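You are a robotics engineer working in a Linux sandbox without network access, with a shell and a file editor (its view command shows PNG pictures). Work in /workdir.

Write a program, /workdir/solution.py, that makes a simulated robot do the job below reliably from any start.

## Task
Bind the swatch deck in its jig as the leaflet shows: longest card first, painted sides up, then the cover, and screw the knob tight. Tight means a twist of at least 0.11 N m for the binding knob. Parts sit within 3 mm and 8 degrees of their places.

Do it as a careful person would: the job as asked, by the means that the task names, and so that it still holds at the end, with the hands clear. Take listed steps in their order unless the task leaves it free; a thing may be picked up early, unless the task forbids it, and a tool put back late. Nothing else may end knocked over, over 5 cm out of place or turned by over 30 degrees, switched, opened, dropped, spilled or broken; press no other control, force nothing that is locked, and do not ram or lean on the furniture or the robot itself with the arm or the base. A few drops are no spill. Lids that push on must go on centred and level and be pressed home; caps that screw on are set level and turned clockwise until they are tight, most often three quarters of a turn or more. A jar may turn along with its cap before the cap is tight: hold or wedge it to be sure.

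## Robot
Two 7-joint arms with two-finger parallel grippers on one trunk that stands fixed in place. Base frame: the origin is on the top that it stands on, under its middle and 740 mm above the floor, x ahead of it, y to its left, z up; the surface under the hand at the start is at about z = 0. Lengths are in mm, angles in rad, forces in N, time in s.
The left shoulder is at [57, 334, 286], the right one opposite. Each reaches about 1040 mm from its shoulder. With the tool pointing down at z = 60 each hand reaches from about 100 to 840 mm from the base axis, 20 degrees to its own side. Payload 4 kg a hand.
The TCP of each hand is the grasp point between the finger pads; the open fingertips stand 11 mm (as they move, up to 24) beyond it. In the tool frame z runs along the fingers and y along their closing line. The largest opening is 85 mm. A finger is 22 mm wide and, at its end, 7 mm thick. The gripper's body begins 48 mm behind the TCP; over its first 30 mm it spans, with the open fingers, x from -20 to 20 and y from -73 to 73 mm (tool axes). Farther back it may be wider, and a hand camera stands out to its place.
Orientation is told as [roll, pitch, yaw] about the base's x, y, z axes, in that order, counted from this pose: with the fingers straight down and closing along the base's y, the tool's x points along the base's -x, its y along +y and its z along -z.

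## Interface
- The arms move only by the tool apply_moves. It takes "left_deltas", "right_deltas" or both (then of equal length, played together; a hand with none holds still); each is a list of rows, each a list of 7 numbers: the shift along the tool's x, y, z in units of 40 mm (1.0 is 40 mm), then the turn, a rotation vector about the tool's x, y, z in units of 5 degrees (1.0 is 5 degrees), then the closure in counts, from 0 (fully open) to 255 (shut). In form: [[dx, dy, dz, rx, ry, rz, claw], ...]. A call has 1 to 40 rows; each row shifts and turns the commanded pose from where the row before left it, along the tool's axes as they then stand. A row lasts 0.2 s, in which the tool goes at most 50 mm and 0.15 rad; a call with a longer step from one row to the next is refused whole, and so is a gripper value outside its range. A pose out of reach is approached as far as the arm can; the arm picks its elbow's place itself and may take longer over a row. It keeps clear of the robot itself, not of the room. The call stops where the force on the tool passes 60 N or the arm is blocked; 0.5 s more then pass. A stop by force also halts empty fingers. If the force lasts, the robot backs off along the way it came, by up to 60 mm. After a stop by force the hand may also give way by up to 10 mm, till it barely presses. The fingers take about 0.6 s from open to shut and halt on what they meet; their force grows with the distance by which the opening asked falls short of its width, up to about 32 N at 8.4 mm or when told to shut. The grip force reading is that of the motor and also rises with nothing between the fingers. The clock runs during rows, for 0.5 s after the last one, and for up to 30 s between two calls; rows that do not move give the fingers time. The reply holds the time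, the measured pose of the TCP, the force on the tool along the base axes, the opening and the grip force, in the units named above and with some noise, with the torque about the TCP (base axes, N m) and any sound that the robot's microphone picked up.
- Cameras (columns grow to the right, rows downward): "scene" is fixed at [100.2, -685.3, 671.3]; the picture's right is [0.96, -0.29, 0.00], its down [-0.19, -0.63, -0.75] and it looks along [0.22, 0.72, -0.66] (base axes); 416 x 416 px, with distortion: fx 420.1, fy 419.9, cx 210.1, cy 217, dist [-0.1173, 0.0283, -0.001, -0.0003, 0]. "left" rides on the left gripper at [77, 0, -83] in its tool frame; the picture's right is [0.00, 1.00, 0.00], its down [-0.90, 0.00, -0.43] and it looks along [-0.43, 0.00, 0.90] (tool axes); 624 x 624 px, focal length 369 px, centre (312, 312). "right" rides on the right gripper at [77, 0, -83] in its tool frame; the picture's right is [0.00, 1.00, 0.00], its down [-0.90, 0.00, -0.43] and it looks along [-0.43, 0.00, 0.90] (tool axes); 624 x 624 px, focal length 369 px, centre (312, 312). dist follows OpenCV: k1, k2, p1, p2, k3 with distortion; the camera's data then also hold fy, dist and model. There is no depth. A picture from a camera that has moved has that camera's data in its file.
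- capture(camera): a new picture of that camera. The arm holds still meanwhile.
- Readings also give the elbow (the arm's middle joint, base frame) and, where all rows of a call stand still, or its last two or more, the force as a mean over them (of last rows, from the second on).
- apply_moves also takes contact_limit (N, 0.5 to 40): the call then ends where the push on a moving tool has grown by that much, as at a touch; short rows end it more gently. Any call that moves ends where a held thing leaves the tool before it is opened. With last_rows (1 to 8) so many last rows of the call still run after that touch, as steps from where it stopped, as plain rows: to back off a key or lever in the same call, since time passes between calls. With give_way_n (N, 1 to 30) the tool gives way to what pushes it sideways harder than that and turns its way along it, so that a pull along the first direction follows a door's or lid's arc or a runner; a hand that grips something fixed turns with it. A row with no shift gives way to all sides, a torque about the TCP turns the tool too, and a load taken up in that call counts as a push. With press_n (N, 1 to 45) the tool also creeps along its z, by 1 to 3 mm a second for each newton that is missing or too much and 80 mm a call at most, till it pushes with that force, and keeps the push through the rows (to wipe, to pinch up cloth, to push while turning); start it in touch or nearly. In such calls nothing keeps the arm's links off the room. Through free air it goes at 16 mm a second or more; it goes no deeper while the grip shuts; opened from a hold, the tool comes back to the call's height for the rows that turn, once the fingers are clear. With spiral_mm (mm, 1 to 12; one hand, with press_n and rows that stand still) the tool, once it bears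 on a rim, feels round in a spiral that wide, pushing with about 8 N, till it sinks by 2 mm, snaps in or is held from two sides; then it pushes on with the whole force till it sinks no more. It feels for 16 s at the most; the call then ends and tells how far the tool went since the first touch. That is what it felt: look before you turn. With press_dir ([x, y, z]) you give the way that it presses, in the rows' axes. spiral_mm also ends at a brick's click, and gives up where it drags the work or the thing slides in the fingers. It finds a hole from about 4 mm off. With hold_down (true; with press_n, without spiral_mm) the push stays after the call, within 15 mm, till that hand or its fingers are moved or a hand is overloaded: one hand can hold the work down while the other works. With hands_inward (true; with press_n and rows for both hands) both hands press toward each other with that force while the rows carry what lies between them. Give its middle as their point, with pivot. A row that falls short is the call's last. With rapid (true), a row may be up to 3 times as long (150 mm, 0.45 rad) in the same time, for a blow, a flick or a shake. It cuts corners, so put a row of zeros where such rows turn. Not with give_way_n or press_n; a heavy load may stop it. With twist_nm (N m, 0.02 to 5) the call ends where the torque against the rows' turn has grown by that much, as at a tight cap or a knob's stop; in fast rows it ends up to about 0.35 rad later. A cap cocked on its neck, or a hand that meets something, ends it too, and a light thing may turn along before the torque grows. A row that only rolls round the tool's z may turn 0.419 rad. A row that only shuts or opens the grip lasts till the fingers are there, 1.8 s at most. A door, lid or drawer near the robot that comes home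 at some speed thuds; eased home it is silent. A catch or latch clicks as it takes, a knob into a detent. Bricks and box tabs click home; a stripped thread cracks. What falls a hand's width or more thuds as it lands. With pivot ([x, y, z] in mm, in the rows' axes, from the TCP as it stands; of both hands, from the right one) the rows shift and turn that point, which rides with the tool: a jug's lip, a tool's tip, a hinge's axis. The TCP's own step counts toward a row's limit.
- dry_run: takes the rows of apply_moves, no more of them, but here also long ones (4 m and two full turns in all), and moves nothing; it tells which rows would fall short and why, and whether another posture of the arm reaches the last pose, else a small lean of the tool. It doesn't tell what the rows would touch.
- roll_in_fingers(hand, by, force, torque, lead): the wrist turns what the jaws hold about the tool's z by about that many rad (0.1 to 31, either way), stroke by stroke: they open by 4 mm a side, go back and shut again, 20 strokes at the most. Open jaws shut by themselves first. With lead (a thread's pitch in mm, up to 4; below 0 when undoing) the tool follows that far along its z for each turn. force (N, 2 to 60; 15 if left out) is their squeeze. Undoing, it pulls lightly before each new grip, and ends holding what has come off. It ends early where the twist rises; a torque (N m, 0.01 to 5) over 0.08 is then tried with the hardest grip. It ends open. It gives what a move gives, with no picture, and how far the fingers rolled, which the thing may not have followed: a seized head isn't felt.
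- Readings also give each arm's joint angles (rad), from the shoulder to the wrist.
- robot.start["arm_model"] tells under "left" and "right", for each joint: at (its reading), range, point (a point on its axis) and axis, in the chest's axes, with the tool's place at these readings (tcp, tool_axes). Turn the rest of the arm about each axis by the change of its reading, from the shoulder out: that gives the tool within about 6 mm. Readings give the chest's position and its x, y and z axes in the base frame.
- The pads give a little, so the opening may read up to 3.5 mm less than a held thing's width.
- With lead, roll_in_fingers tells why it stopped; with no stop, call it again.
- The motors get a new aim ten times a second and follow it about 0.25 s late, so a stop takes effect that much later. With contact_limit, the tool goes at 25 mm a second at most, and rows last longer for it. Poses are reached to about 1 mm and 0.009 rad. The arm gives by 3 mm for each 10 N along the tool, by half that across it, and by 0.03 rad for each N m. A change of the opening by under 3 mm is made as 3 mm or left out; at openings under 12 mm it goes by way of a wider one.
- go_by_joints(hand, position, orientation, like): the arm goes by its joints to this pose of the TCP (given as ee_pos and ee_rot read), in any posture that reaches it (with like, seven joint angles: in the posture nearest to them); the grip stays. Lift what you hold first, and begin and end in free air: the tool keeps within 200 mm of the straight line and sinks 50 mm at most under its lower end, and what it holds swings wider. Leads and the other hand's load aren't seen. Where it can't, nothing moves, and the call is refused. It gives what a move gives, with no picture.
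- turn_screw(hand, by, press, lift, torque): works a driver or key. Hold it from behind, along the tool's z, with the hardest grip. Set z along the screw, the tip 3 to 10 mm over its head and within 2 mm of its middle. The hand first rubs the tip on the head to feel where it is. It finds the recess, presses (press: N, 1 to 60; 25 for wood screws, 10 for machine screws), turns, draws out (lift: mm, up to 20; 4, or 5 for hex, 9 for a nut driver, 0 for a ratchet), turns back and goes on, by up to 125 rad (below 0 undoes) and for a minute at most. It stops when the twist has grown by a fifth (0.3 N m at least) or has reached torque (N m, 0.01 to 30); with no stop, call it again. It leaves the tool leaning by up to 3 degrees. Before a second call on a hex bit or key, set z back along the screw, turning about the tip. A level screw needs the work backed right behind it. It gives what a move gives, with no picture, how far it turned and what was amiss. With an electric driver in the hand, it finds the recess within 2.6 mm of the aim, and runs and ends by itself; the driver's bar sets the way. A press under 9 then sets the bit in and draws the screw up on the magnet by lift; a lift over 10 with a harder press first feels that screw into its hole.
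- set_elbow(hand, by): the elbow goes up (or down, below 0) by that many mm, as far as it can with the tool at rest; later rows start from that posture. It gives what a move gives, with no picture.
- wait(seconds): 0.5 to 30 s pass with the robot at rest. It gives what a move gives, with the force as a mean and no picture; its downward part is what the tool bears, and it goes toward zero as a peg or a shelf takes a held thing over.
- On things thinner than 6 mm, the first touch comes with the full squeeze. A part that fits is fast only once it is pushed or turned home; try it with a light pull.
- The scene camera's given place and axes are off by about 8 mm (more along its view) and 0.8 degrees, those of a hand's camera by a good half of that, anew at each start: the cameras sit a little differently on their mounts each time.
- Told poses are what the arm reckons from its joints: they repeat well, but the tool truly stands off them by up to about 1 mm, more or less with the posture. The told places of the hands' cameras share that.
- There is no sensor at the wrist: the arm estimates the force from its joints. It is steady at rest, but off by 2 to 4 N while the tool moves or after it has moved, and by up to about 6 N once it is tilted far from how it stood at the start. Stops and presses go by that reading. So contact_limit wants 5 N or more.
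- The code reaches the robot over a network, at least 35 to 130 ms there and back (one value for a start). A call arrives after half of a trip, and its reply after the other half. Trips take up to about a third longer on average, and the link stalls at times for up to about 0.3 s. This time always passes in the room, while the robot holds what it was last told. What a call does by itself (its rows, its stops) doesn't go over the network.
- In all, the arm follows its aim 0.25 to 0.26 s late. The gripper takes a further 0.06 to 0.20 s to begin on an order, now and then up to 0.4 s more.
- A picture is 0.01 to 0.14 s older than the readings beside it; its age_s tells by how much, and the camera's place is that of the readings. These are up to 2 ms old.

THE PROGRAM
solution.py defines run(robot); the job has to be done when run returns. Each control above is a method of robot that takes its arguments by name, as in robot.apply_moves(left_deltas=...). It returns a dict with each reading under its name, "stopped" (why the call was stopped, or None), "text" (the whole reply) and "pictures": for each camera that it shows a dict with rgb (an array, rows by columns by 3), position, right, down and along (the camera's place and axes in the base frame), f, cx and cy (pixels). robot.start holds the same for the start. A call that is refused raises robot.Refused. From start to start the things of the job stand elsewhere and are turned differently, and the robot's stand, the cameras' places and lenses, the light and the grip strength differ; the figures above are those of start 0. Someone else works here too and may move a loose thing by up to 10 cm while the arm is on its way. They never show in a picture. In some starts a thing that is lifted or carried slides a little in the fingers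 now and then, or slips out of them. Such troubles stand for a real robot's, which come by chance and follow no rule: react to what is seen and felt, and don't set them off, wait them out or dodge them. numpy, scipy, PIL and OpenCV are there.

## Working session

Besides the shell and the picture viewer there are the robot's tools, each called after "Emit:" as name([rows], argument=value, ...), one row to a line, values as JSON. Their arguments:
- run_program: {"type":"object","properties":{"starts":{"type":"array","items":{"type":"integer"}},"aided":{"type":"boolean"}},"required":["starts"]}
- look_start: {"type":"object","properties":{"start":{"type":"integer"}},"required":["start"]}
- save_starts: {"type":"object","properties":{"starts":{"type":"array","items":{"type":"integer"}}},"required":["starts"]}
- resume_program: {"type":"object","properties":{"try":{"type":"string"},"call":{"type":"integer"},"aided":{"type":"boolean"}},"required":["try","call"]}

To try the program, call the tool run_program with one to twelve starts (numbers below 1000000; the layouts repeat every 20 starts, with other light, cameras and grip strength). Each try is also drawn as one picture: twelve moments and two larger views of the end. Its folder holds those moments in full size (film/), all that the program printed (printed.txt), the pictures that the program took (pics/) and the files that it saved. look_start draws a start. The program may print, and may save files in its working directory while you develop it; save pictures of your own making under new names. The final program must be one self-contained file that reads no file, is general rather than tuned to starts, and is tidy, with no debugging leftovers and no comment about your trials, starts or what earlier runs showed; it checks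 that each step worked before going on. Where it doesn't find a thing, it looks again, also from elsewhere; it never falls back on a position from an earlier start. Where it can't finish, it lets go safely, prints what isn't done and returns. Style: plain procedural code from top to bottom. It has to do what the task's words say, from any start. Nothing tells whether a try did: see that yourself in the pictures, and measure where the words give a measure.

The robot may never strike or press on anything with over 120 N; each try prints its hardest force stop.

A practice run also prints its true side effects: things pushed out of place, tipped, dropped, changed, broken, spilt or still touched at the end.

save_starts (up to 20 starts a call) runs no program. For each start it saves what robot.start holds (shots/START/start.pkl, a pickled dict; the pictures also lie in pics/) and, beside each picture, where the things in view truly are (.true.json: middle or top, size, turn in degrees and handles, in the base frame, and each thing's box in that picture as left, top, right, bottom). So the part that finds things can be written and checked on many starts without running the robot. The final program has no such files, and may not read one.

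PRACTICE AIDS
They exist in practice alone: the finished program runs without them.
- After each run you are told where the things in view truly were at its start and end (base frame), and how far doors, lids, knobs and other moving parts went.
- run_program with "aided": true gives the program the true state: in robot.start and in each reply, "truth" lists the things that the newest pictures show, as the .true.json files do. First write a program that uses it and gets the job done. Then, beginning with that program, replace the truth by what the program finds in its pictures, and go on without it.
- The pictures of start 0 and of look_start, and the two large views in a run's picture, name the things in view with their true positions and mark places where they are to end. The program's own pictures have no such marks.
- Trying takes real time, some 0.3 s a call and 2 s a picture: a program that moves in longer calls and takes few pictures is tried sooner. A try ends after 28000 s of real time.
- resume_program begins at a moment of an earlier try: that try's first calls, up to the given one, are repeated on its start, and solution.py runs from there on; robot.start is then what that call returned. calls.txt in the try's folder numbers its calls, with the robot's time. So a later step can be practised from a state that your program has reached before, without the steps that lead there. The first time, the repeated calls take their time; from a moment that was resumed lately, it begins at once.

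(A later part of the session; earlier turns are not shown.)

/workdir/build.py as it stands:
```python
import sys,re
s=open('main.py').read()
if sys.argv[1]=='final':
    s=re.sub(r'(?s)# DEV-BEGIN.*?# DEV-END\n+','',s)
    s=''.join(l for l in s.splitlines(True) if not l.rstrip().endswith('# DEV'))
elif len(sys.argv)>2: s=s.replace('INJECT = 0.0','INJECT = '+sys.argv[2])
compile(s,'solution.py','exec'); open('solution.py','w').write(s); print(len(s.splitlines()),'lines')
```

```bash
cd /workdir && sed -n 420,800p main.py
```

```text
        return np.concatenate([(gaps * [[1], [0.4]])[found], 0.5 * step / spread])

    step = np.zeros(6)
    for reach in (1.5, 1.0, 0.8):
        offsets = ways[:, None] * np.linspace(-reach, reach, 41)[:, None]
        probes = carry(pose @ nudges(step), circles[:, :, None] + offsets)
        groove = ndimage.gaussian_filter1d(sample(view, "lines", probes[0]), 2, axis=1)
        slopes = ndimage.gaussian_filter1d(sample(view, "rgb", probes[1]), 2, axis=1, order=1, mode="nearest")
        signs = np.array([20 * groove, 0.8 * np.abs(slopes).sum(axis=2) / reach])
        pixels = project(view, np.take_along_axis(probes, signs.argmax(axis=2)[..., None, None], axis=2)[:, :, 0])
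        found = signs.max(axis=2) > 1
        across = project(view, probes[:, :, -1]) - project(view, probes[:, :, 0])
        across /= np.linalg.norm(across, axis=-1, keepdims=True)
        step = least_squares(misfit, step, x_scale=spread, loss="cauchy", f_scale=0.4).x
    return pose @ nudges(step), np.sum(np.abs(misfit(step)[:-6]) < 0.5) / found.size


def find_knob_top(view, z, play, wanted, least):
    """The pose of the knob's top near this height at a wanted spot, tilted by about `play`, or None."""
    best, best_share = None, least
    for spot in filter(wanted, find_discs(view, z)):
        pose, share = fit_knob_top(view, shift(*spot), np.array([3, 3, 3, play, play, 0.01]))
        marks = sample(view, "lines", carry(pose, spokes(16)[:, None] * np.linspace(1, 6.5, 4)[:, None])).mean()
        if share > 0.5: note("disc", fmt(pose), "share %.2f marks %.3f" % (share, marks), truth(None))  # DEV
        if share > best_share and marks < 0.045 and abs(pose[2, 3] - z) < 10:
            best, best_share = pose, share
    return best


# The hand

def tool_pose(reading, side="right"):
    pose = shift(*reading[side + "_ee_pos"])
    pose[:3, :3] = Rotation.from_euler("xyz", reading[side + "_ee_rot"]).as_matrix()
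    return pose @ FINGERS_DOWN


def rows_through(start, poses, claw, step):
    """Rows for apply_moves that go straight from pose to pose, by at most `step` each."""
    rows = []
    for end in poses:
        spin = Rotation.from_matrix(start[:3, :3].T @ end[:3, :3]).as_rotvec()
        way = start[:3, :3].T @ (end[:3, 3] - start[:3, 3])
        count = int(np.ceil(max(np.linalg.norm(way) / step, np.linalg.norm(spin) / 0.13, 1)))
        for i in range(count):
            part_way = Rotation.from_rotvec(-spin * i / count).apply(way) / count
            rows.append([*map(float, part_way / 40), *map(float, np.degrees(spin) / count / 5), claw])
        start = end
    return rows


def move(hand, *poses, step=40, **limits):
    """Goes through the poses and tells whether the tool got to the last one."""
    rows = rows_through(hand["aim"], poses, hand["claw"], step)
    for first in range(0, len(rows), 40):
        hand["reading"] = hand["robot"].apply_moves(right_deltas=rows[first:first + 40], **limits)
        if hand["reading"]["stopped"]:
            break
    if not hand["reading"]["stopped"] and np.linalg.norm(hand["reading"]["right_ee_pos"] - poses[-1][:3, 3]) > 2:
        hand["reading"] = hand["robot"].wait(seconds=0.5)
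        note("settle", np.linalg.norm(hand["reading"]["right_ee_pos"] - poses[-1][:3, 3]).round(1))  # DEV
    tool = tool_pose(hand["reading"])
    error = np.linalg.inv(poses[-1]) @ tool
    error = np.concatenate([error[:3, 3], Rotation.from_matrix(error[:3, :3]).as_rotvec()])
    there = not hand["reading"]["stopped"] and np.linalg.norm(error[:3]) < 4 and np.linalg.norm(error[3:]) < 0.04
    # Rows count from the commanded pose, which no reading tells: follow it, corrected a little each time.
    hand["aim"] = poses[-1] @ nudges(0.2 * error) if there else tool
    if not there: note("   MOVE", fmt(poses[-1] @ FINGERS_DOWN), "err", error[:3], error[3:] * 1000, hand["reading"]["right_wrist_force"], hand["reading"]["stopped"])  # DEV
    return there


def lower(hand, pose, step=3):
    """Goes straight down to a pose, and stops at a touch."""
    return move(hand, pose, step=step, contact_limit=8)


def route(hand, pose):
    """The way to a pose: up to travelling height, across with the wrist turning within its range, down."""
    start, end = (shift(z=max(0, TRAVEL_Z - p[2, 3])) @ p for p in (hand["aim"], pose))
    swing = yaw_of(end, MIDDLE_YAW) - yaw_of(start, MIDDLE_YAW + hand["reading"]["right_joint angles"][6])
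    way = [start]
    if abs(swing) > 2:
        way.append(place_of((start + end) / 2) @ turn(swing / 2) @ np.linalg.inv(place_of(start)) @ start)
    return way + [end, pose]


def reachable(hand, *poses):
    rows = rows_through(hand["aim"], poses, hand["claw"], 150)
    return len(rows) <= 40 and "fall short" not in hand["robot"].dry_run(right_deltas=rows)["text"]


def travel(hand, pose):
    return move(hand, *route(hand, pose))


def rise(hand):
    return move(hand, shift(z=max(0, TRAVEL_Z - hand["aim"][2, 3])) @ hand["aim"])


def claw_for(opening):
    return 255 * max(0, 1 - opening / 85)


def tip_reach(opening):
    """How far the fingertips stand beyond the TCP; they swing on an arc."""
    return np.sqrt(57 ** 2 - (opening / 2 - 5.5) ** 2) - 32.7


def set_fingers(hand, opening):
    hand["claw"] = claw_for(opening)
    hand["reading"] = hand["robot"].apply_moves(right_deltas=[[0, 0, 0, 0, 0, 0, hand["claw"]]])


def holds(hand, width):
    return abs(hand["reading"]["right_gripper_width"] - width) < 3


def lay_down(hand, pose):
    """Lowers what the hand holds to a pose of the tool, or till it touches, and lets go."""
    if travel(hand, shift(z=20) @ pose):
        lower(hand, pose)
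    set_fingers(hand, hand["reading"]["right_gripper_width"] + 10)
    rise(hand)


def look(hand):
    hand["reading"] = hand["robot"].wait(seconds=0.5)
    reply = hand["robot"].capture(camera="right")  # DEV
    DEV["truth"].update({t["name"]: t for t in reply.get("truth", [])})  # DEV
    DEV["pics"].append(dict(cam="right", tag=DEV.get("tag"), pic={k: v for k, v in reply["pictures"]["right"].items() if k != "rgb"}, mount=hand["mount"], tool=tool_pose(hand["reading"]), truth=dict(DEV["truth"])))  # DEV
    pickle.dump(DEV["pics"], open("log.pkl", "wb")); note("  pic", len(DEV["pics"]) - 1, "t", hand["reading"]["time"])  # DEV
    return make_view(reply["pictures"]["right"], hand["mount"])  # DEV
    return make_view(hand["robot"].capture(camera="right")["pictures"]["right"], hand["mount"])


def look_from(hand, eye, lean=CAMERA_LEAN):
    """A picture with the camera at this pose's place; at the usual lean it looks straight down."""
    camera = (CAMERA_IN_TOOL @ hand["mount"])[:3, 3]
    travel(hand, eye @ turn(lean=lean) @ FINGERS_DOWN @ shift(*-camera))
    return look(hand)


def look_over(hand, jig, spots):
    """Wide views of the board from over these spots, with the open fingers out of the way."""
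    hand["claw"] = claw_for(85)
    return [look_from(hand, jig @ shift(x, y, 320), lean=0.35) for x, y in spots]


# Getting ready

def make_room(hand):
    """Parks the left hand, and brings the right arm into a posture that reaches the whole board."""
    robot = hand["robot"]
    parked = shift(400, 450, 320) @ FINGERS_DOWN
    robot.apply_moves(left_deltas=rows_through(tool_pose(robot.start, "left"), [parked], 0, 40))
    reading = robot.go_by_joints(hand="right", position=[374, -40, 272], orientation=[0, CAMERA_LEAN, 0],
                                 like=WORK_POSTURE)
    hand.update(reading=reading, aim=tool_pose(reading))


def note_parts(parts, views):
    """Notes, for each part that is seen for the first time, its riser, its place on it and its face."""
    sightings = [(*fit, view) for view in views for fit in find_flat_parts(view, parts)]
    for part, pose, _, view in sorted(sightings, key=lambda sighting: -sighting[2]):
        if part["riser"] is None:
            part.update(riser=pose, place=pose, face=face_at(view, part, pose))


def survey(hand, parts):
    """Finds the jig and the parts, and calibrates the camera on the cards; gives the state of the bench."""
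    for x, y in ((340, -40), (340, 80), (340, -180), (280, -40)):
        overview = look_from(hand, shift(x, y, 380))
        back = find_back(overview)
        if back is not None:
            break
    else:
        raise NotDone("the deck back was not found")
    jig = shift(z=-BACK_Z) @ back
    views = look_over(hand, jig, VIEWPOINTS[0])
    for x in (-50, -20, -80):
        for yaw in (0, -np.pi / 2, -np.pi):
            travel(hand, jig @ shift(x, 0, 166) @ turn(yaw) @ FINGERS_DOWN)
            views.append(look(hand))
        mount = fit_mount(views)
        if mount is not None:
            break
    else:
        raise NotDone("too few cards were seen to calibrate the camera")
    hand["mount"] = mount
    for view in [overview] + views:
        view["pose"] = view["told"] @ mount
    back = find_back(overview)
    if back is not None:
        jig = shift(z=-BACK_Z) @ back
    note("jig rough", fmt(jig))  # DEV
    back, _ = search_pose(views[-3], BACK, jig @ shift(z=BACK_Z), np.array([2, 2, 0, 0, 0, 0.015]))
    note("jig fine", fmt(back), _, truth(BACK))  # DEV
    note_parts(parts, [overview] + views[:2])
    note("jig", fmt(back), "found", sum(part["riser"] is not None for part in parts))  # DEV
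    return dict(jig=shift(z=-BACK_Z) @ back, parts=parts, top=BACK_Z, top_part=BACK)


def measure_post(hand, bench):
    """Sets the jig's origin on the post, as seen from straight above with the tool upright."""
    for height in (100, 100, 120, 90):
        view = look_from(hand, bench["jig"] @ shift(z=POST_Z + height), lean=0)
        guess = (bench["jig"] @ shift(z=POST_Z - 1))[:3, 3]
        centre, radius, share = fit_disc(view, bench["top_part"]["tone"], guess, POST_RADIUS + 0.5, 2.4)
        note("post", centre, "r %.2f share %.2f" % (radius, share), "eye", view["pose"][:3, 3])  # DEV
        if share > 0.6 and 1.9 < radius < 3.4:
            bench["jig"][:2, 3] = centre[:2]
            if apart(view["pose"], bench["jig"]) < 2.5:
                return
    raise NotDone("the post was not found")


def clearance(bench, tool, opening, floor=BOARD_Z):
    """The least gap between the fingers at this pose and the board or what is on it. They may just touch tops."""
    sections = ((0, 11, 7), (6, 11, 8), (12, 11, 9), (25, 11, 13), (40, 14, 25))
    points = carry(tool, np.array([(x * half, side * (opening / 2 + y * thick), tip_reach(opening) - up)
                                   for up, half, thick in sections
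                                   for x, y, side in grid([-1, -0.5, 0, 0.5, 1], [0, 0.5, 1], [-1, 1])]))
    boxes = [(bench["jig"], *box) for box in ((-500, 500, 500, floor), (-30, 20, 26, BACK_Z),
                                              (-175, 13, 20, bench["top"]), (-23, -17, 24, POST_Z))]
    for part in bench["parts"]:
        tail = HOLE_FROM_HEAD - part["length"]
        if part["riser"] is not None:
            boxes.append((part["riser"], tail + 8, HOLE_FROM_HEAD - 8, 8, RISER_Z))
        if part["place"] is not None:
            boxes.append((part["place"], tail - 1, HOLE_FROM_HEAD + 1, WIDTH / 2 + 1, RISER_Z + part["thick"] + 1))
    gaps = []
    for pose, rear, front, half, top in boxes:
        x, y, _ = carry(np.linalg.inv(pose), points).T
        gaps.append(np.max([rear - x, x - front, np.abs(y) - half, points[:, 2] + 2 - top], axis=0).min())
    return min(gaps)


# Cards and cover

def finger_pose(lean):
    """The leaning tool's pose over the middle of its fingertips, with their lowest corners at z = 0."""
    return shift(z=HALF_FINGER * np.sin(lean)) @ turn(lean=lean) @ FINGERS_DOWN @ shift(z=-TIP)


def grasp_on(part, lean, depth):
    """The tool's pose in the part's frame for a grip by the long edges: at the middle, but clear of the jig's pins."""
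    return shift(-max(part["length"] / 2 - HOLE_FROM_HEAD, 38 + 6 * np.tan(lean)), 0, -depth) @ finger_pose(lean)


def plan_grasp(hand, bench, part, place, asides):
    """The best grasp, shifted along the part by one of `asides`, that the arm reaches with room for the fingers.

    A part with no space under it can only be pinched with the corners of leaning fingertips."""
    floor = min(BOARD_Z, (place @ middle_of(part))[2, 3] - part["thick"])
    for depth, leans in ((10 - part["thick"], LEANS), (5.5, LEANS), (part["thick"] + 1.5, LEANS[3:])):
        for aside in asides:
            for lean in leans:
                grasp = shift(aside) @ grasp_on(part, lean, depth)
                free = min(clearance(bench, place @ grasp, opening, floor) for opening in (WIDTH, WIDTH + 7)) > 0
                if free and reachable(hand, *route(hand, place @ grasp)):
                    note("grasp depth %.1f aside %.1f lean %.0f" % (depth, aside, np.degrees(lean)))  # DEV
                    return grasp
    return None


def see_lying(view, part, place):
    """The exact pose of a part that is expected to lie level near this place, or None."""
    rough, score = search_pose(view, part, place, np.array([1.5, 1.5, 0, 0, 0, 0.02]))
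    pose, share = fit_outline(view, part, rough, np.array([2, 2, 0.05, 0.001, 0.001, 0.03]))
    note("lying", fmt(pose), "score %.2f share %.2f" % (score, share), truth(part))  # DEV
    return pose if score > 0.6 and share > 0.5 else None


def pads_along(held):
    """Where along the held part the pads are."""
    return (np.linalg.inv(held) @ shift(z=TIP - 7))[0, 3]


def headroom(part, held):
    """How far over a surface the held part's underside must stay, for the fingertips to keep clear of it."""
    corners = np.array([(x, y, TIP) for x in (-HALF_FINGER, HALF_FINGER) for y in (-WIDTH / 2, WIDTH / 2)])
    return max(0.3 - carry(np.linalg.inv(held), corners)[:, 2].min() - part["thick"], 1)


def see_held(hand, part, held):
    """The pose of the held part in the tool's frame, or None if it isn't there."""
    view = look(hand)
    if not holds(hand, WIDTH):
        note("NOT HELD", hand["reading"]["right_gripper_width"], truth(part))  # DEV
        return None
    tool = tool_pose(hand["reading"])
    best, best_share = None, 0.5
    for slack in (0.2, 1, 3):
        spread = np.array([1.5 * slack, 0.6, 2.5 * slack, 0.02, 0.06 * slack, 0.005])
        rough, score = search_pose(view, part, tool @ held, spread)
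        pose, share = fit_outline(view, part, rough, np.array([2, 2, 2, 0.05, 0.05, 0.03]), pads_along(held))
        note("held", slack, fmt(pose), "change", fmt(np.linalg.inv(tool @ held) @ pose), "score %.2f share %.2f" % (score, share), truth(part))  # DEV
        if score > 0.6 and share > best_share:
            best, best_share = np.linalg.inv(tool) @ pose, share
            if share > 0.65:
                break
    return best


def look_for(hand, bench, part):
    """Looks over the board until the part is found, and measures from two sides how it lies."""
    for spots in VIEWPOINTS:
        views = look_over(hand, bench["jig"], spots)
        note_parts(bench["parts"], views)
        if part["face"] is None:
            continue
        rough, _ = max((find_face(view, part, z) for view in views for z in (12, 40)), key=lambda fit: fit[1])
        x, y, _ = (np.linalg.inv(bench["jig"]) @ rough @ middle_of(part))[:3, 3]
        views = [look_from(hand, bench["jig"] @ shift(min(x + 25, 10), y + side, 220), lean=0.35) for side in (-50, 50)]
        guesses = [find_face(view, part, z)[0] @ about_middle(part, turn(lean=lean))
                   for view in views for z, lean in ((10, 0), (20, 0), (40, -0.2), (50, -0.15))]
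        pose, match = max((fit_face(views, part, guess) for guess in guesses), key=lambda fit: fit[1])
        note("LOST found", fmt(rough @ middle_of(part)), "->", fmt(pose @ middle_of(part) @ shift(z=-part["thick"] / 2)), "share %.2f" % match, truth(part))  # DEV
        if match > 0.7:
            return pose
    raise NotDone(f"the {part['name']} was not found")


def plan_sweep(hand, bench, part, place):
    """Openings and poses of the tool that bring a leaning part up onto the nearest riser, if that is free, or None.

    One finger stands beyond the riser, while the other comes in against the part's low edge."""
    risers = [other["riser"] for other in bench["parts"] if other["riser"] is not None]
    riser = min(risers, key=lambda riser: abs((np.linalg.inv(riser) @ place @ middle_of(part))[1, 3]))
    for other in (other for other in bench["parts"] if other["place"] is not None):
        along = (np.linalg.inv(place @ middle_of(part)) @ other["place"] @ middle_of(other))[0, 3]
        across = (np.linalg.inv(riser) @ other["place"])[1, 3]
        if abs(along) < (part["length"] + other["length"]) / 2 and abs(across) < WIDTH:
            return None
    for aside in np.array([0, -1, 1, -2, 2, -3, 3]) * part["length"] / 9:
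        x, y, _ = (np.linalg.inv(riser) @ place @ middle_of(part) @ shift(aside))[:3, 3]
        if abs(y) > 35 or np.sign(y) * place[2, 1] > -0.1:
            continue
        for lean in LEANS:
            sweep = [(opening, riser @ shift(x, np.sign(y) * (opening - WIDTH - 3) / 2, BOARD_Z + 0.5 - riser[2, 3])
                      @ finger_pose(lean) @ shift(z=TIP - tip_reach(opening)))
                     for opening in np.arange(WIDTH + abs(y) + 6, WIDTH, -4)]
            opening, start = sweep[0]
            if clearance(bench, start, opening) > 0 and reachable(hand, *route(hand, start)):
                note("SHOVE across %.1f" % y, "tilt %.1f" % np.degrees(tilt_of(place)), "aside %.0f" % aside)  # DEV
                return sweep
    return None


def sweep_onto_riser(hand, sweep):
    """Carries out a planned sweep; the part is to be looked for again afterwards."""
    opening, start = sweep[0]
    hand["claw"] = claw_for(opening)
    if travel(hand, shift(z=25) @ start) and lower(hand, start):
        for opening, pose in sweep[1:]:
            hand["claw"] = claw_for(opening)
            if not move(hand, pose, contact_limit=10):
                break
        move(hand, shift(z=3) @ hand["aim"])
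        note("swept", opening, hand["reading"]["right_gripper_width"], hand["reading"]["right_wrist_force"])  # DEV
        set_fingers(hand, WIDTH - 4 if opening < WIDTH + 5 else opening)
        set_fingers(hand, opening + 6)
    rise(hand)


def grip_part(hand, place, grasp):
    """Comes down on a part, grips it and lifts it; gives its pose in the tool's frame, or None."""
    hand["claw"] = claw_for(WIDTH + 7)
    if not move(hand, shift(z=50) @ place @ grasp, shift(z=18) @ place @ grasp):
        return None
    lower(hand, place @ grasp, step=4)
    held = np.linalg.inv(tool_pose(hand["reading"])) @ place
    if held[2, 3] < np.linalg.inv(grasp)[2, 3] + 3.5:
        set_fingers(hand, 0)
        note("grip", hand["reading"]["right_gripper_width"], hand["reading"]["right_grasp_force"], "short by %.1f" % (held[2, 3] - np.linalg.inv(grasp)[2, 3]))  # DEV
        if holds(hand, WIDTH):
            hand["gripped_at"] = hand["aim"]
            rise(hand)
            return held
        move(hand, shift(z=5) @ hand["aim"])
    rise(hand)
```

```bash
cd /workdir && sed -n 800,1170p main.py; cat rep.py; cat st.py
```

```text
    rise(hand)
    return None


def put_back(hand, part, held):
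    """Lays the held part on its riser again, for a fresh grip. It goes high, since a far end may droop."""
    note("PUT BACK")  # DEV
    above = max(0.5, headroom(part, held) + BOARD_Z + 1 - RISER_Z)
    pose = part["riser"] @ shift(z=above) @ np.linalg.inv(held)
    move(hand, shift(z=50) @ hand["aim"])
    travel(hand, shift(z=120) @ pose)
    lay_down(hand, pose)
    part["place"] = part["riser"]


def bring_to_riser(hand, bench, part, place):
    """Gets a part with no room at its middle onto a riser: by a grip wherever there is room, or else by a sweep."""
    asides = np.arange(3, part["length"] - 2, 3) + HOLE_FROM_HEAD - part["length"] - grasp_on(part, 0, 0)[0, 3]
    grasp = plan_grasp(hand, bench, part, place, sorted(asides, key=abs))
    if grasp is not None:
        note("RELAY")  # DEV
        hand["claw"] = claw_for(50)
        travel(hand, shift(z=60) @ place @ grasp)
        held = grip_part(hand, place, grasp)
        if held is not None:
            put_back(hand, part, held)
        return
    sweep = plan_sweep(hand, bench, part, place)
    if sweep is None:
        raise NotDone(f"the {part['name']} lies where the fingers cannot get hold of it")
    sweep_onto_riser(hand, sweep)


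def pick_part(hand, bench, part, place):
    """Takes a part by its long edges near the middle; gives its pose in the tool's frame, or None."""
    on_riser = part["place"] is not None
    part["place"] = None
    grasp = plan_grasp(hand, bench, part, place, np.array([0, -1, 1, -2, 2, -3, 3]) * 600 / part["length"])
    if grasp is None:
        bring_to_riser(hand, bench, part, place)
        return None
    hand["claw"] = claw_for(50)
    travel(hand, shift(z=60) @ place @ grasp)
    if on_riser:
        place = see_lying(look(hand), part, place)
    return None if place is None else grip_part(hand, place, grasp)


def over_post(bench, part, held, z):
    """The tool's pose that has the held part level on the post's axis, its underside at z."""
    return bench["jig"] @ shift(z=z + part["thick"]) @ np.linalg.inv(held)


def pass_shoulder(hand, bench, part, held):
    """Centres the held part on the post's thread, and takes it down the shank if the fingers have room."""
    for _ in range(5):
        off = bench["jig"][:2, 3] - (tool_pose(hand["reading"]) @ held)[:2, 3]
        note("off", off)  # DEV
        if np.linalg.norm(off) < 0.35:
            break
        # The arm ignores steps under a millimetre, so each correction goes by way of a small lift.
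        corrected = shift(*0.6 * off) @ hand["aim"]
        move(hand, shift(z=2) @ corrected, corrected)
    lowest = bench["top"] + headroom(part, held)
    if lowest < SHOULDER_Z - 4:
        for _ in range(2):
            if lower(hand, shift(z=lowest + part["thick"] - (hand["aim"] @ held)[2, 3]) @ hand["aim"], step=4):
                break


def thread_part(hand, bench, part, held):
    """Lowers the held part over the post and lets it go. If it stays in the hand, gives its pose there."""
    for _ in range(3):
        travel(hand, over_post(bench, part, held, POST_Z + 16))
        seen = see_held(hand, part, held)
        if seen is None:
            return held if holds(hand, WIDTH) else None
        held = seen
        if not -0.15 < np.arcsin(held[0, 2]) < 0.55 or pads_along(held) > -35:
            return held
        if not move(hand, over_post(bench, part, held, POST_Z + 12), over_post(bench, part, held, POST_Z + 4)):
            continue
        lower(hand, over_post(bench, part, held, max(POST_Z - 5, bench["top"] + headroom(part, held))), step=2)
        seen = see_held(hand, part, held)
        if seen is None:
            return held if holds(hand, WIDTH) else None
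        held = seen
        hole = tool_pose(hand["reading"]) @ held
        note("hole - post", (np.linalg.inv(bench["jig"]) @ hole)[:3, 3], "force", hand["reading"]["right_wrist_force"], "lowest %.1f" % (bench["top"] + headroom(part, held)))  # DEV
        if hole[2, 3] - part["thick"] < POST_Z - 1.5 and apart(hole, bench["jig"]) < 2:
            pass_shoulder(hand, bench, part, held)
            set_fingers(hand, 42)
            return None
        note("MISS")  # DEV
    return held


def see_on_post(hand, bench, part):
    """How much better the part shows lying on the stack than hanging on the post's shoulder; None if as neither."""
    play = nudges(grid(np.linspace(-2.4, 2.4, 9), np.linspace(-1.2, 1.2, 5), [0], [0], [0],
                       np.radians(np.arange(-4, 4.1, 0.4))))
    slope = np.arcsin((SHOULDER_Z - bench["top"]) / (part["length"] - HOLE_FROM_HEAD))
    lying = bench["jig"] @ shift(z=bench["top"] + part["thick"]) @ play
    hanging = bench["jig"] @ shift(z=SHOULDER_Z + part["thick"]) @ play @ turn(lean=-slope)
    hand["claw"] = claw_for(50)
    for back, height in ((0, 60), (-20, 90)):
        travel(hand, bench["jig"] @ shift(back, 0, bench["top"] + height) @ grasp_on(part, 0, 8))
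        view = look(hand)
        lies, hangs = (best_pose(view, part, poses)[1] for poses in (lying, hanging))
        note("stacked", "%.1f %.2f %.1f %.2f" % (bench["top"], lies, SHOULDER_Z, hangs), truth(part))  # DEV
        if max(lies, hangs) > 0.68:
            return lies - hangs
    return None


def squeeze_stack(hand, bench, along, depth):
    """Closes the fingers on the sides of the stack, which lines up the parts that they reach."""
    squeeze = bench["jig"] @ shift(along, 0, max(bench["top"] - depth, BACK_Z - 1.5)) @ finger_pose(0)
    hand["claw"] = claw_for(50)
    if travel(hand, shift(z=POST_Z + 5 - BACK_Z) @ squeeze) and lower(hand, squeeze, step=5):
        set_fingers(hand, WIDTH - 4)
        note("squeeze", along, hand["reading"]["right_gripper_width"], hand["reading"]["right_grasp_force"], hand["reading"]["right_wrist_force"])  # DEV
        set_fingers(hand, 50)
    rise(hand)


def lies_on_stack(hand, bench, part):
    """Whether the part is on the post and flat on the stack. One that may hang on the shoulder is centred, to drop."""
    for least in (0.1, 0.02, 0.02):
        margin = see_on_post(hand, bench, part)
        if margin is None or margin > least:
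            return margin is not None
        note("PRESS")  # DEV
        squeeze_stack(hand, bench, along=-3, depth=10)
    return False


def is_stacked(bench, part, place):
    """Whether a part at this place is on the post, in line with the stack and down on it."""
    off = np.linalg.inv(bench["jig"] @ shift(z=bench["top"] + part["thick"])) @ place
    return apart(place, bench["jig"]) < 2.5 and abs(off[2, 3]) < 2.5 and abs(yaw_of(off)) < 0.1


def stack_part(hand, bench, part):
    """Puts one part on the post, and tries again until a picture shows it lying there."""
    mark(hand, bench, part["name"])  # DEV
    for _ in range(8):
        place = part["place"] if part["place"] is not None else look_for(hand, bench, part)
        if is_stacked(bench, part, place):
            return
        held = pick_part(hand, bench, part, place)
        if held is None:
            continue
        inject(hand, part, over_post(bench, part, held, POST_Z + 16))  # DEV
        held = thread_part(hand, bench, part, held)
        if held is not None:
            put_back(hand, part, held)
            measure_post(hand, bench)
            continue
        set_fingers(hand, 42)
        rise(hand)
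        if lies_on_stack(hand, bench, part):
            return
    raise NotDone(f"the {part['name']} is not on the post")


# The knob

def on_open_board(view, bench, spot):
    """Whether a spot lies short of the leaflet, and the line of sight to it misses the deck."""
    sight = np.array([on_plane(view, project(view, spot), z) for z in (spot[2], POST_Z)])
    x, y, _ = carry(np.linalg.inv(bench["jig"]), sight).T
    return x[0] < LEAFLET_X and not np.any((np.abs(x + 78) < 100) & (np.abs(y) < 27))


def find_knob(hand, bench):
    """The place of the knob's top, from the first of several viewpoints that shows it."""
    hand["claw"] = 0
    for x, y, yaw in ((0, 0, 0), (40, 40, -90), (10, -80, 0), (10, 80, 0), (-90, -60, 0), (-90, 60, 0), (40, -80, -90),
                      (-50, -220, 0), (-50, 200, 0)):
        view = look_from(hand, bench["jig"] @ shift(x, y, 230) @ turn(np.radians(yaw)))
        place = find_knob_top(view, BOARD_Z + KNOB_HEIGHT, 0.002, lambda spot: on_open_board(view, bench, spot), 0.7)
        if place is not None:
            return place_of(place)
    raise NotDone("the knob was not found")


def see_knob(view, place, play=0.002):
    """The pose of the knob's top, if the picture shows it near this place."""
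    return find_knob_top(view, place[2, 3], play, lambda spot: apart(shift(*spot), place) < 10, 0.55)


def pick_knob(hand, bench, place):
    """Takes the knob by its knurl from above; tells whether it is in the hand."""
    grasps = [turn(yaw) @ KNOB_GRASP for yaw in np.radians([0, -15, 15, -30, 30, -45, 45, -60, 60, -75, -90, -105])]
    grasp = max(grasps, key=lambda grasp: min(clearance(bench, place @ grasp, 34), 5))
    hand["claw"] = claw_for(60)
    travel(hand, shift(z=60) @ place @ grasp)
    place = see_knob(look(hand), place)
    if place is None:
        return False
    grasp = place_of(place) @ grasp
    note("knob grasp", fmt(grasp @ FINGERS_DOWN), "clearance", clearance(bench, grasp, 34))  # DEV
    set_fingers(hand, 34)
    if move(hand, shift(z=50) @ grasp):
        lower(hand, grasp, step=5)
        if hand["aim"][2, 3] < grasp[2, 3] + 3:
            set_fingers(hand, 0)
            hand["gripped_at"] = hand["aim"]
            note("grip", hand["reading"]["right_gripper_width"])  # DEV
            if not holds(hand, KNOB_WIDTH):
                set_fingers(hand, 34)
    rise(hand)
    return holds(hand, KNOB_WIDTH)


def roll(hand, turns):
    """Rolls the knob in the fingers; gives the turns made and whether the twist rose to tight.

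    Undoing goes without a lead, since the pull that comes with one would lift the whole deck."""
    limits = dict(torque=TIGHT_NM, lead=THREAD_PITCH) if turns > 0 else dict(torque=2 * TIGHT_NM)
    reading = hand["robot"].roll_in_fingers(hand="right", by=2 * np.pi * turns, force=25, **limits)
    hand.update(reading=reading, aim=tool_pose(reading), claw=claw_for(reading["right_gripper_width"]))
    note("roll", reading["fingers rolled"], reading["strokes"], reading["stopped"], fmt(hand["aim"] @ FINGERS_DOWN), reading["right_wrist_force"], reading["right_gripper_width"])  # DEV
    return abs(reading["fingers rolled"]) / (2 * np.pi), "torque asked for" in (reading["stopped"] or "")


def seat_knob(hand, bench):
    """Sets the held knob on the post, if it sits straight and centred in the fingers."""
    seat = bench["jig"] @ shift(z=POST_Z + KNOB_HEIGHT)
    travel(hand, shift(z=14) @ seat @ KNOB_GRASP)
    top = see_knob(look(hand), shift(z=14) @ seat, play=0.1)
    if top is None or not holds(hand, KNOB_WIDTH):
        return False
    held = np.linalg.inv(tool_pose(hand["reading"])) @ top
    note("knob held", fmt(KNOB_GRASP @ held))  # DEV
    if abs(held[0, 3]) > 2.2 or tilt_of(top) > 0.1:
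        return False
    seat = seat @ KNOB_GRASP @ shift(-held[0, 3] / 2, 0, KNOB_GRASP[2, 3] - held[2, 3])
    move(hand, shift(z=6) @ seat)
    touched = not move(hand, shift(z=-7) @ seat, step=1.5, contact_limit=6)
    note("seat", hand["aim"][2, 3] - seat[2, 3], touched)  # DEV
    return touched and holds(hand, KNOB_WIDTH)


def screw_knob(hand, bench):
    """Turns the seated knob until it is tight after the thread's full length, and tells whether it is.

    Between turns the hand is centred anew, with a slight lean that keeps the deck's tail down behind its stop."""
    axis = bench["jig"] @ shift(z=bench["top"] + KNOB_HEIGHT + 1) @ turn(lean=-0.03)
    turned = 0
    for _ in range(10):
        made, tight = roll(hand, 2)
        turned += made
        if not tight:
            move(hand, axis @ turn(yaw_of(np.linalg.inv(axis) @ hand["aim"])) @ KNOB_GRASP)
        elif turned > LEAST_TURNS:
            return roll(hand, 0.5)[1] or roll(hand, 0.5)[1]
        else:
            # It binds early: ease it off, and centre the parts under it.
            note("UNDO")  # DEV
            turned -= roll(hand, -1)[0]
            squeeze_stack(hand, bench, along=-3, depth=10)
            hand["claw"] = claw_for(34)
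            travel(hand, axis @ KNOB_GRASP)
    return False


def see_deck(hand, bench):
    """The deck's own frame, like the jig's, if a picture shows the knob down on the cover. Else None."""
    cover = bench["jig"] @ shift(z=bench["top"])
    home = cover @ shift(z=KNOB_HEIGHT)
    near = np.linspace(-2, 2, 7)
    steps = grid(near, near, [0], [0], [0], np.radians(np.arange(-18, 18.1, 0.5)))
    hand["claw"] = claw_for(50)
    for yaw in (0, -1.0, 1.0):
        travel(hand, shift(z=50) @ home @ turn(yaw) @ KNOB_GRASP)
        view = look(hand)
        top = see_knob(view, home)
        if top is None or abs(top[2, 3] - home[2, 3]) > 3:
            continue
        under_knob = shift(*(top - home)[:2, 3]) @ cover
        sides_and_tail = contrasts(view, COVER, under_knob @ nudges(steps))[:, [0, 1, 3]].mean(axis=1)
        best = sides_and_tail.max()
        note("deck", fmt(np.linalg.inv(cover) @ under_knob @ nudges(steps[sides_and_tail > best - 0.05].mean(axis=0))), "score %.2f" % best, "knob", (top - home)[:3, 3], truth(BACK))  # DEV
        if best > 0.6:
            return shift(z=-bench["top"]) @ under_knob @ nudges(steps[sides_and_tail > best - 0.05].mean(axis=0))
    return None


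def reseat_deck(hand, bench, deck):
    """Lifts a deck that has swung over the jig's tail stop, and slides it in again up to the head stop."""
    note("RESEAT")  # DEV
    grasp = shift(DECK_MIDDLE, 0, BACK_Z - 1.5) @ finger_pose(0)
    hand["claw"] = claw_for(48)
    if travel(hand, shift(z=40) @ deck @ grasp) and lower(hand, deck @ grasp, step=5):
        set_fingers(hand, 0)
        if move(hand, shift(z=6) @ deck @ grasp, bench["jig"] @ shift(-2, 0, 6) @ grasp, step=3):
            lower(hand, bench["jig"] @ shift(-2) @ grasp)
            move(hand, bench["jig"] @ shift(1.5) @ grasp, step=1.5, contact_limit=6)
        set_fingers(hand, 50)
    rise(hand)


def square_deck(hand, bench):
    """Leaves the bound deck straight in its jig; tells whether a picture shows it so, with the knob home."""
    for _ in range(4):
        deck = see_deck(hand, bench)
        if deck is None:
            return False
        if abs(yaw_of(np.linalg.inv(bench["jig"]) @ deck)) < 0.06:
            squeeze_stack(hand, bench, along=DECK_MIDDLE, depth=30)
            return True
        reseat_deck(hand, bench, deck)
    raise NotDone("the bound deck lies askew in its jig")


def fit_knob(hand, bench):
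    """Fetches the knob, screws it tight and squares the deck, and tries again until it is seen home."""
    mark(hand, bench, "knob")  # DEV
    for _ in range(6):
        if not pick_knob(hand, bench, find_knob(hand, bench)):
            continue
        inject(hand, None, bench["jig"] @ shift(z=POST_Z + KNOB_HEIGHT + 14) @ KNOB_GRASP)  # DEV
        if not seat_knob(hand, bench):
            if holds(hand, KNOB_WIDTH):
                lay_down(hand, hand["gripped_at"])
            measure_post(hand, bench)
            continue
        if screw_knob(hand, bench) and square_deck(hand, bench):
            return
    raise NotDone("the knob could not be screwed on")


def bind_deck(hand, left_to_do):
    """Does the steps in their order, and strikes each off the list."""
    parts = [dict(part, riser=None, place=None, face=None) for part in CARDS + [COVER]]
    bench = survey(hand, parts)
    measure_post(hand, bench)
    for part in parts:
        stack_part(hand, bench, part)
        bench.update(top=bench["top"] + part["thick"], top_part=part)
        left_to_do.remove(part["name"])
    note("===== square"); DEV["tag"] = "square"  # DEV
    squeeze_stack(hand, bench, along=DECK_MIDDLE, depth=30)
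    measure_post(hand, bench)
    fit_knob(hand, bench)
    left_to_do.remove("knob")
    look_from(hand, bench["jig"] @ shift(-40, 0, 220))  # DEV


def run(robot):
    hand = dict(robot=robot, reading=robot.start, aim=tool_pose(robot.start), claw=0, mount=np.eye(4), gripped_at=None)
    left_to_do = [part["name"] for part in CARDS + [COVER]] + ["knob"]
    try:
        make_room(hand)
        bind_deck(hand, left_to_do)
        print("The deck is bound and the knob is tight.")
    except (NotDone, robot.Refused) as trouble:
        print(f"Not done: {trouble}. Not fitted: {', '.join(left_to_do) or 'nothing'}.")
        if hand["claw"] == claw_for(0) and hand["gripped_at"] is not None and not holds(hand, 0):
            lay_down(hand, hand["gripped_at"])
    move(hand, shift(z=max(0, 200 - hand["aim"][2, 3])) @ hand["aim"])
import sys,glob,re
for r in sorted(glob.glob('runs/%s_start*'%sys.argv[1])):
    tag='';out=[]
    for l in open(r+'/log.txt'):
        if l.startswith('====='): tag=l[6:].strip()[:6]
        elif 'left the tool' in l: out.append(tag+':SLIP'+re.search(r'\[.*?\]',l).group(0))
        elif 'blocked' in l: out.append(tag+':BLOCKED')
        elif 'MOVE' in l and l.rstrip().endswith('None'): out.append(tag+':short')
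        elif re.match('MISS|PUT|PRESS|NOT|LOST|SHOVE|UNDO|RELAY',l): out.append(tag+':'+l.split()[0])
        elif l.startswith('held'):
            c=[float(x) for x in re.findall(r'-?\d+\.\d*',l.split('change')[1])[:6]]
            if abs(c[2])>1.5 or abs(c[4])>2 or abs(c[0])>2: out.append(tag+':slide(x%.1f z%.1f p%.0f)'%(c[0],c[2],c[4]))
    print(r[5:],open(r+'/printed.txt').read().strip()[-60:],'|',' '.join(out))
import sys,glob,re,numpy as np
f=lambda s:[float(x) for x in re.findall(r'-?\d+\.\d*',s)]
S=[];K=[];P=[];Hs=[];Ly=[]
for r in sorted(sum((glob.glob('runs/%s_start*'%a) for a in sys.argv[1:]),[])):
    tag=''
    for l in open(r+'/log.txt'):
        if l.startswith('====='): tag=l[6:11]
        elif l.startswith('stacked'):
            v=f(l.split('TRUE')[0].replace('float32','').replace('float64','')); S.append((v[1],v[3],tag,r[5:]))
        elif l.startswith('disc'): K.append((f(l.split('share')[1])[:2],f(l)[2],r[5:]))
        elif l.startswith('post'): P.append((f(l.split(' r ')[1])[:2],r[5:]))
        elif l.startswith('held'): Hs.append((f(l.split('score')[1])[:2],f(l)[0],tag,r[5:]))
        elif l.startswith('lying'): Ly.append((f(l.split('score')[1])[:2],tag,r[5:]))
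print('stack lowest best',[(round(max(s[:2]),2),)+s[2:] for s in sorted(S,key=lambda s:max(s[:2]))[:5]])
print('stack least margin',[(round(s[0],2),round(s[1],2))+s[2:] for s in sorted(S,key=lambda s:abs(s[0]-s[1]))[:6]])
print('knob lowest',sorted(K)[:6])
print('post lowest share',sorted(P,key=lambda p:p[0][1])[:4],'r',min(p[0][0] for p in P),max(p[0][0] for p in P))
print('held lowest score',sorted(Hs)[:4]); print('held lowest share',sorted(Hs,key=lambda h:h[0][1])[:4])
print('lying lowest',sorted(Ly)[:3],sorted(Ly,key=lambda h:h[0][1])[:3])
```

```bash
cd /workdir && sed -i "s/MISS|PUT|PRESS|NOT|LOST|SHOVE|UNDO|RELAY/MISS|PUT|PRESS|NOT|LOST|SHOVE|UNDO|RELAY|RESEAT/" rep.py && python3 build.py dev && grep -n "INJECT =" solution.py
```

```text
1162 lines
68:INJECT = 0.0
```

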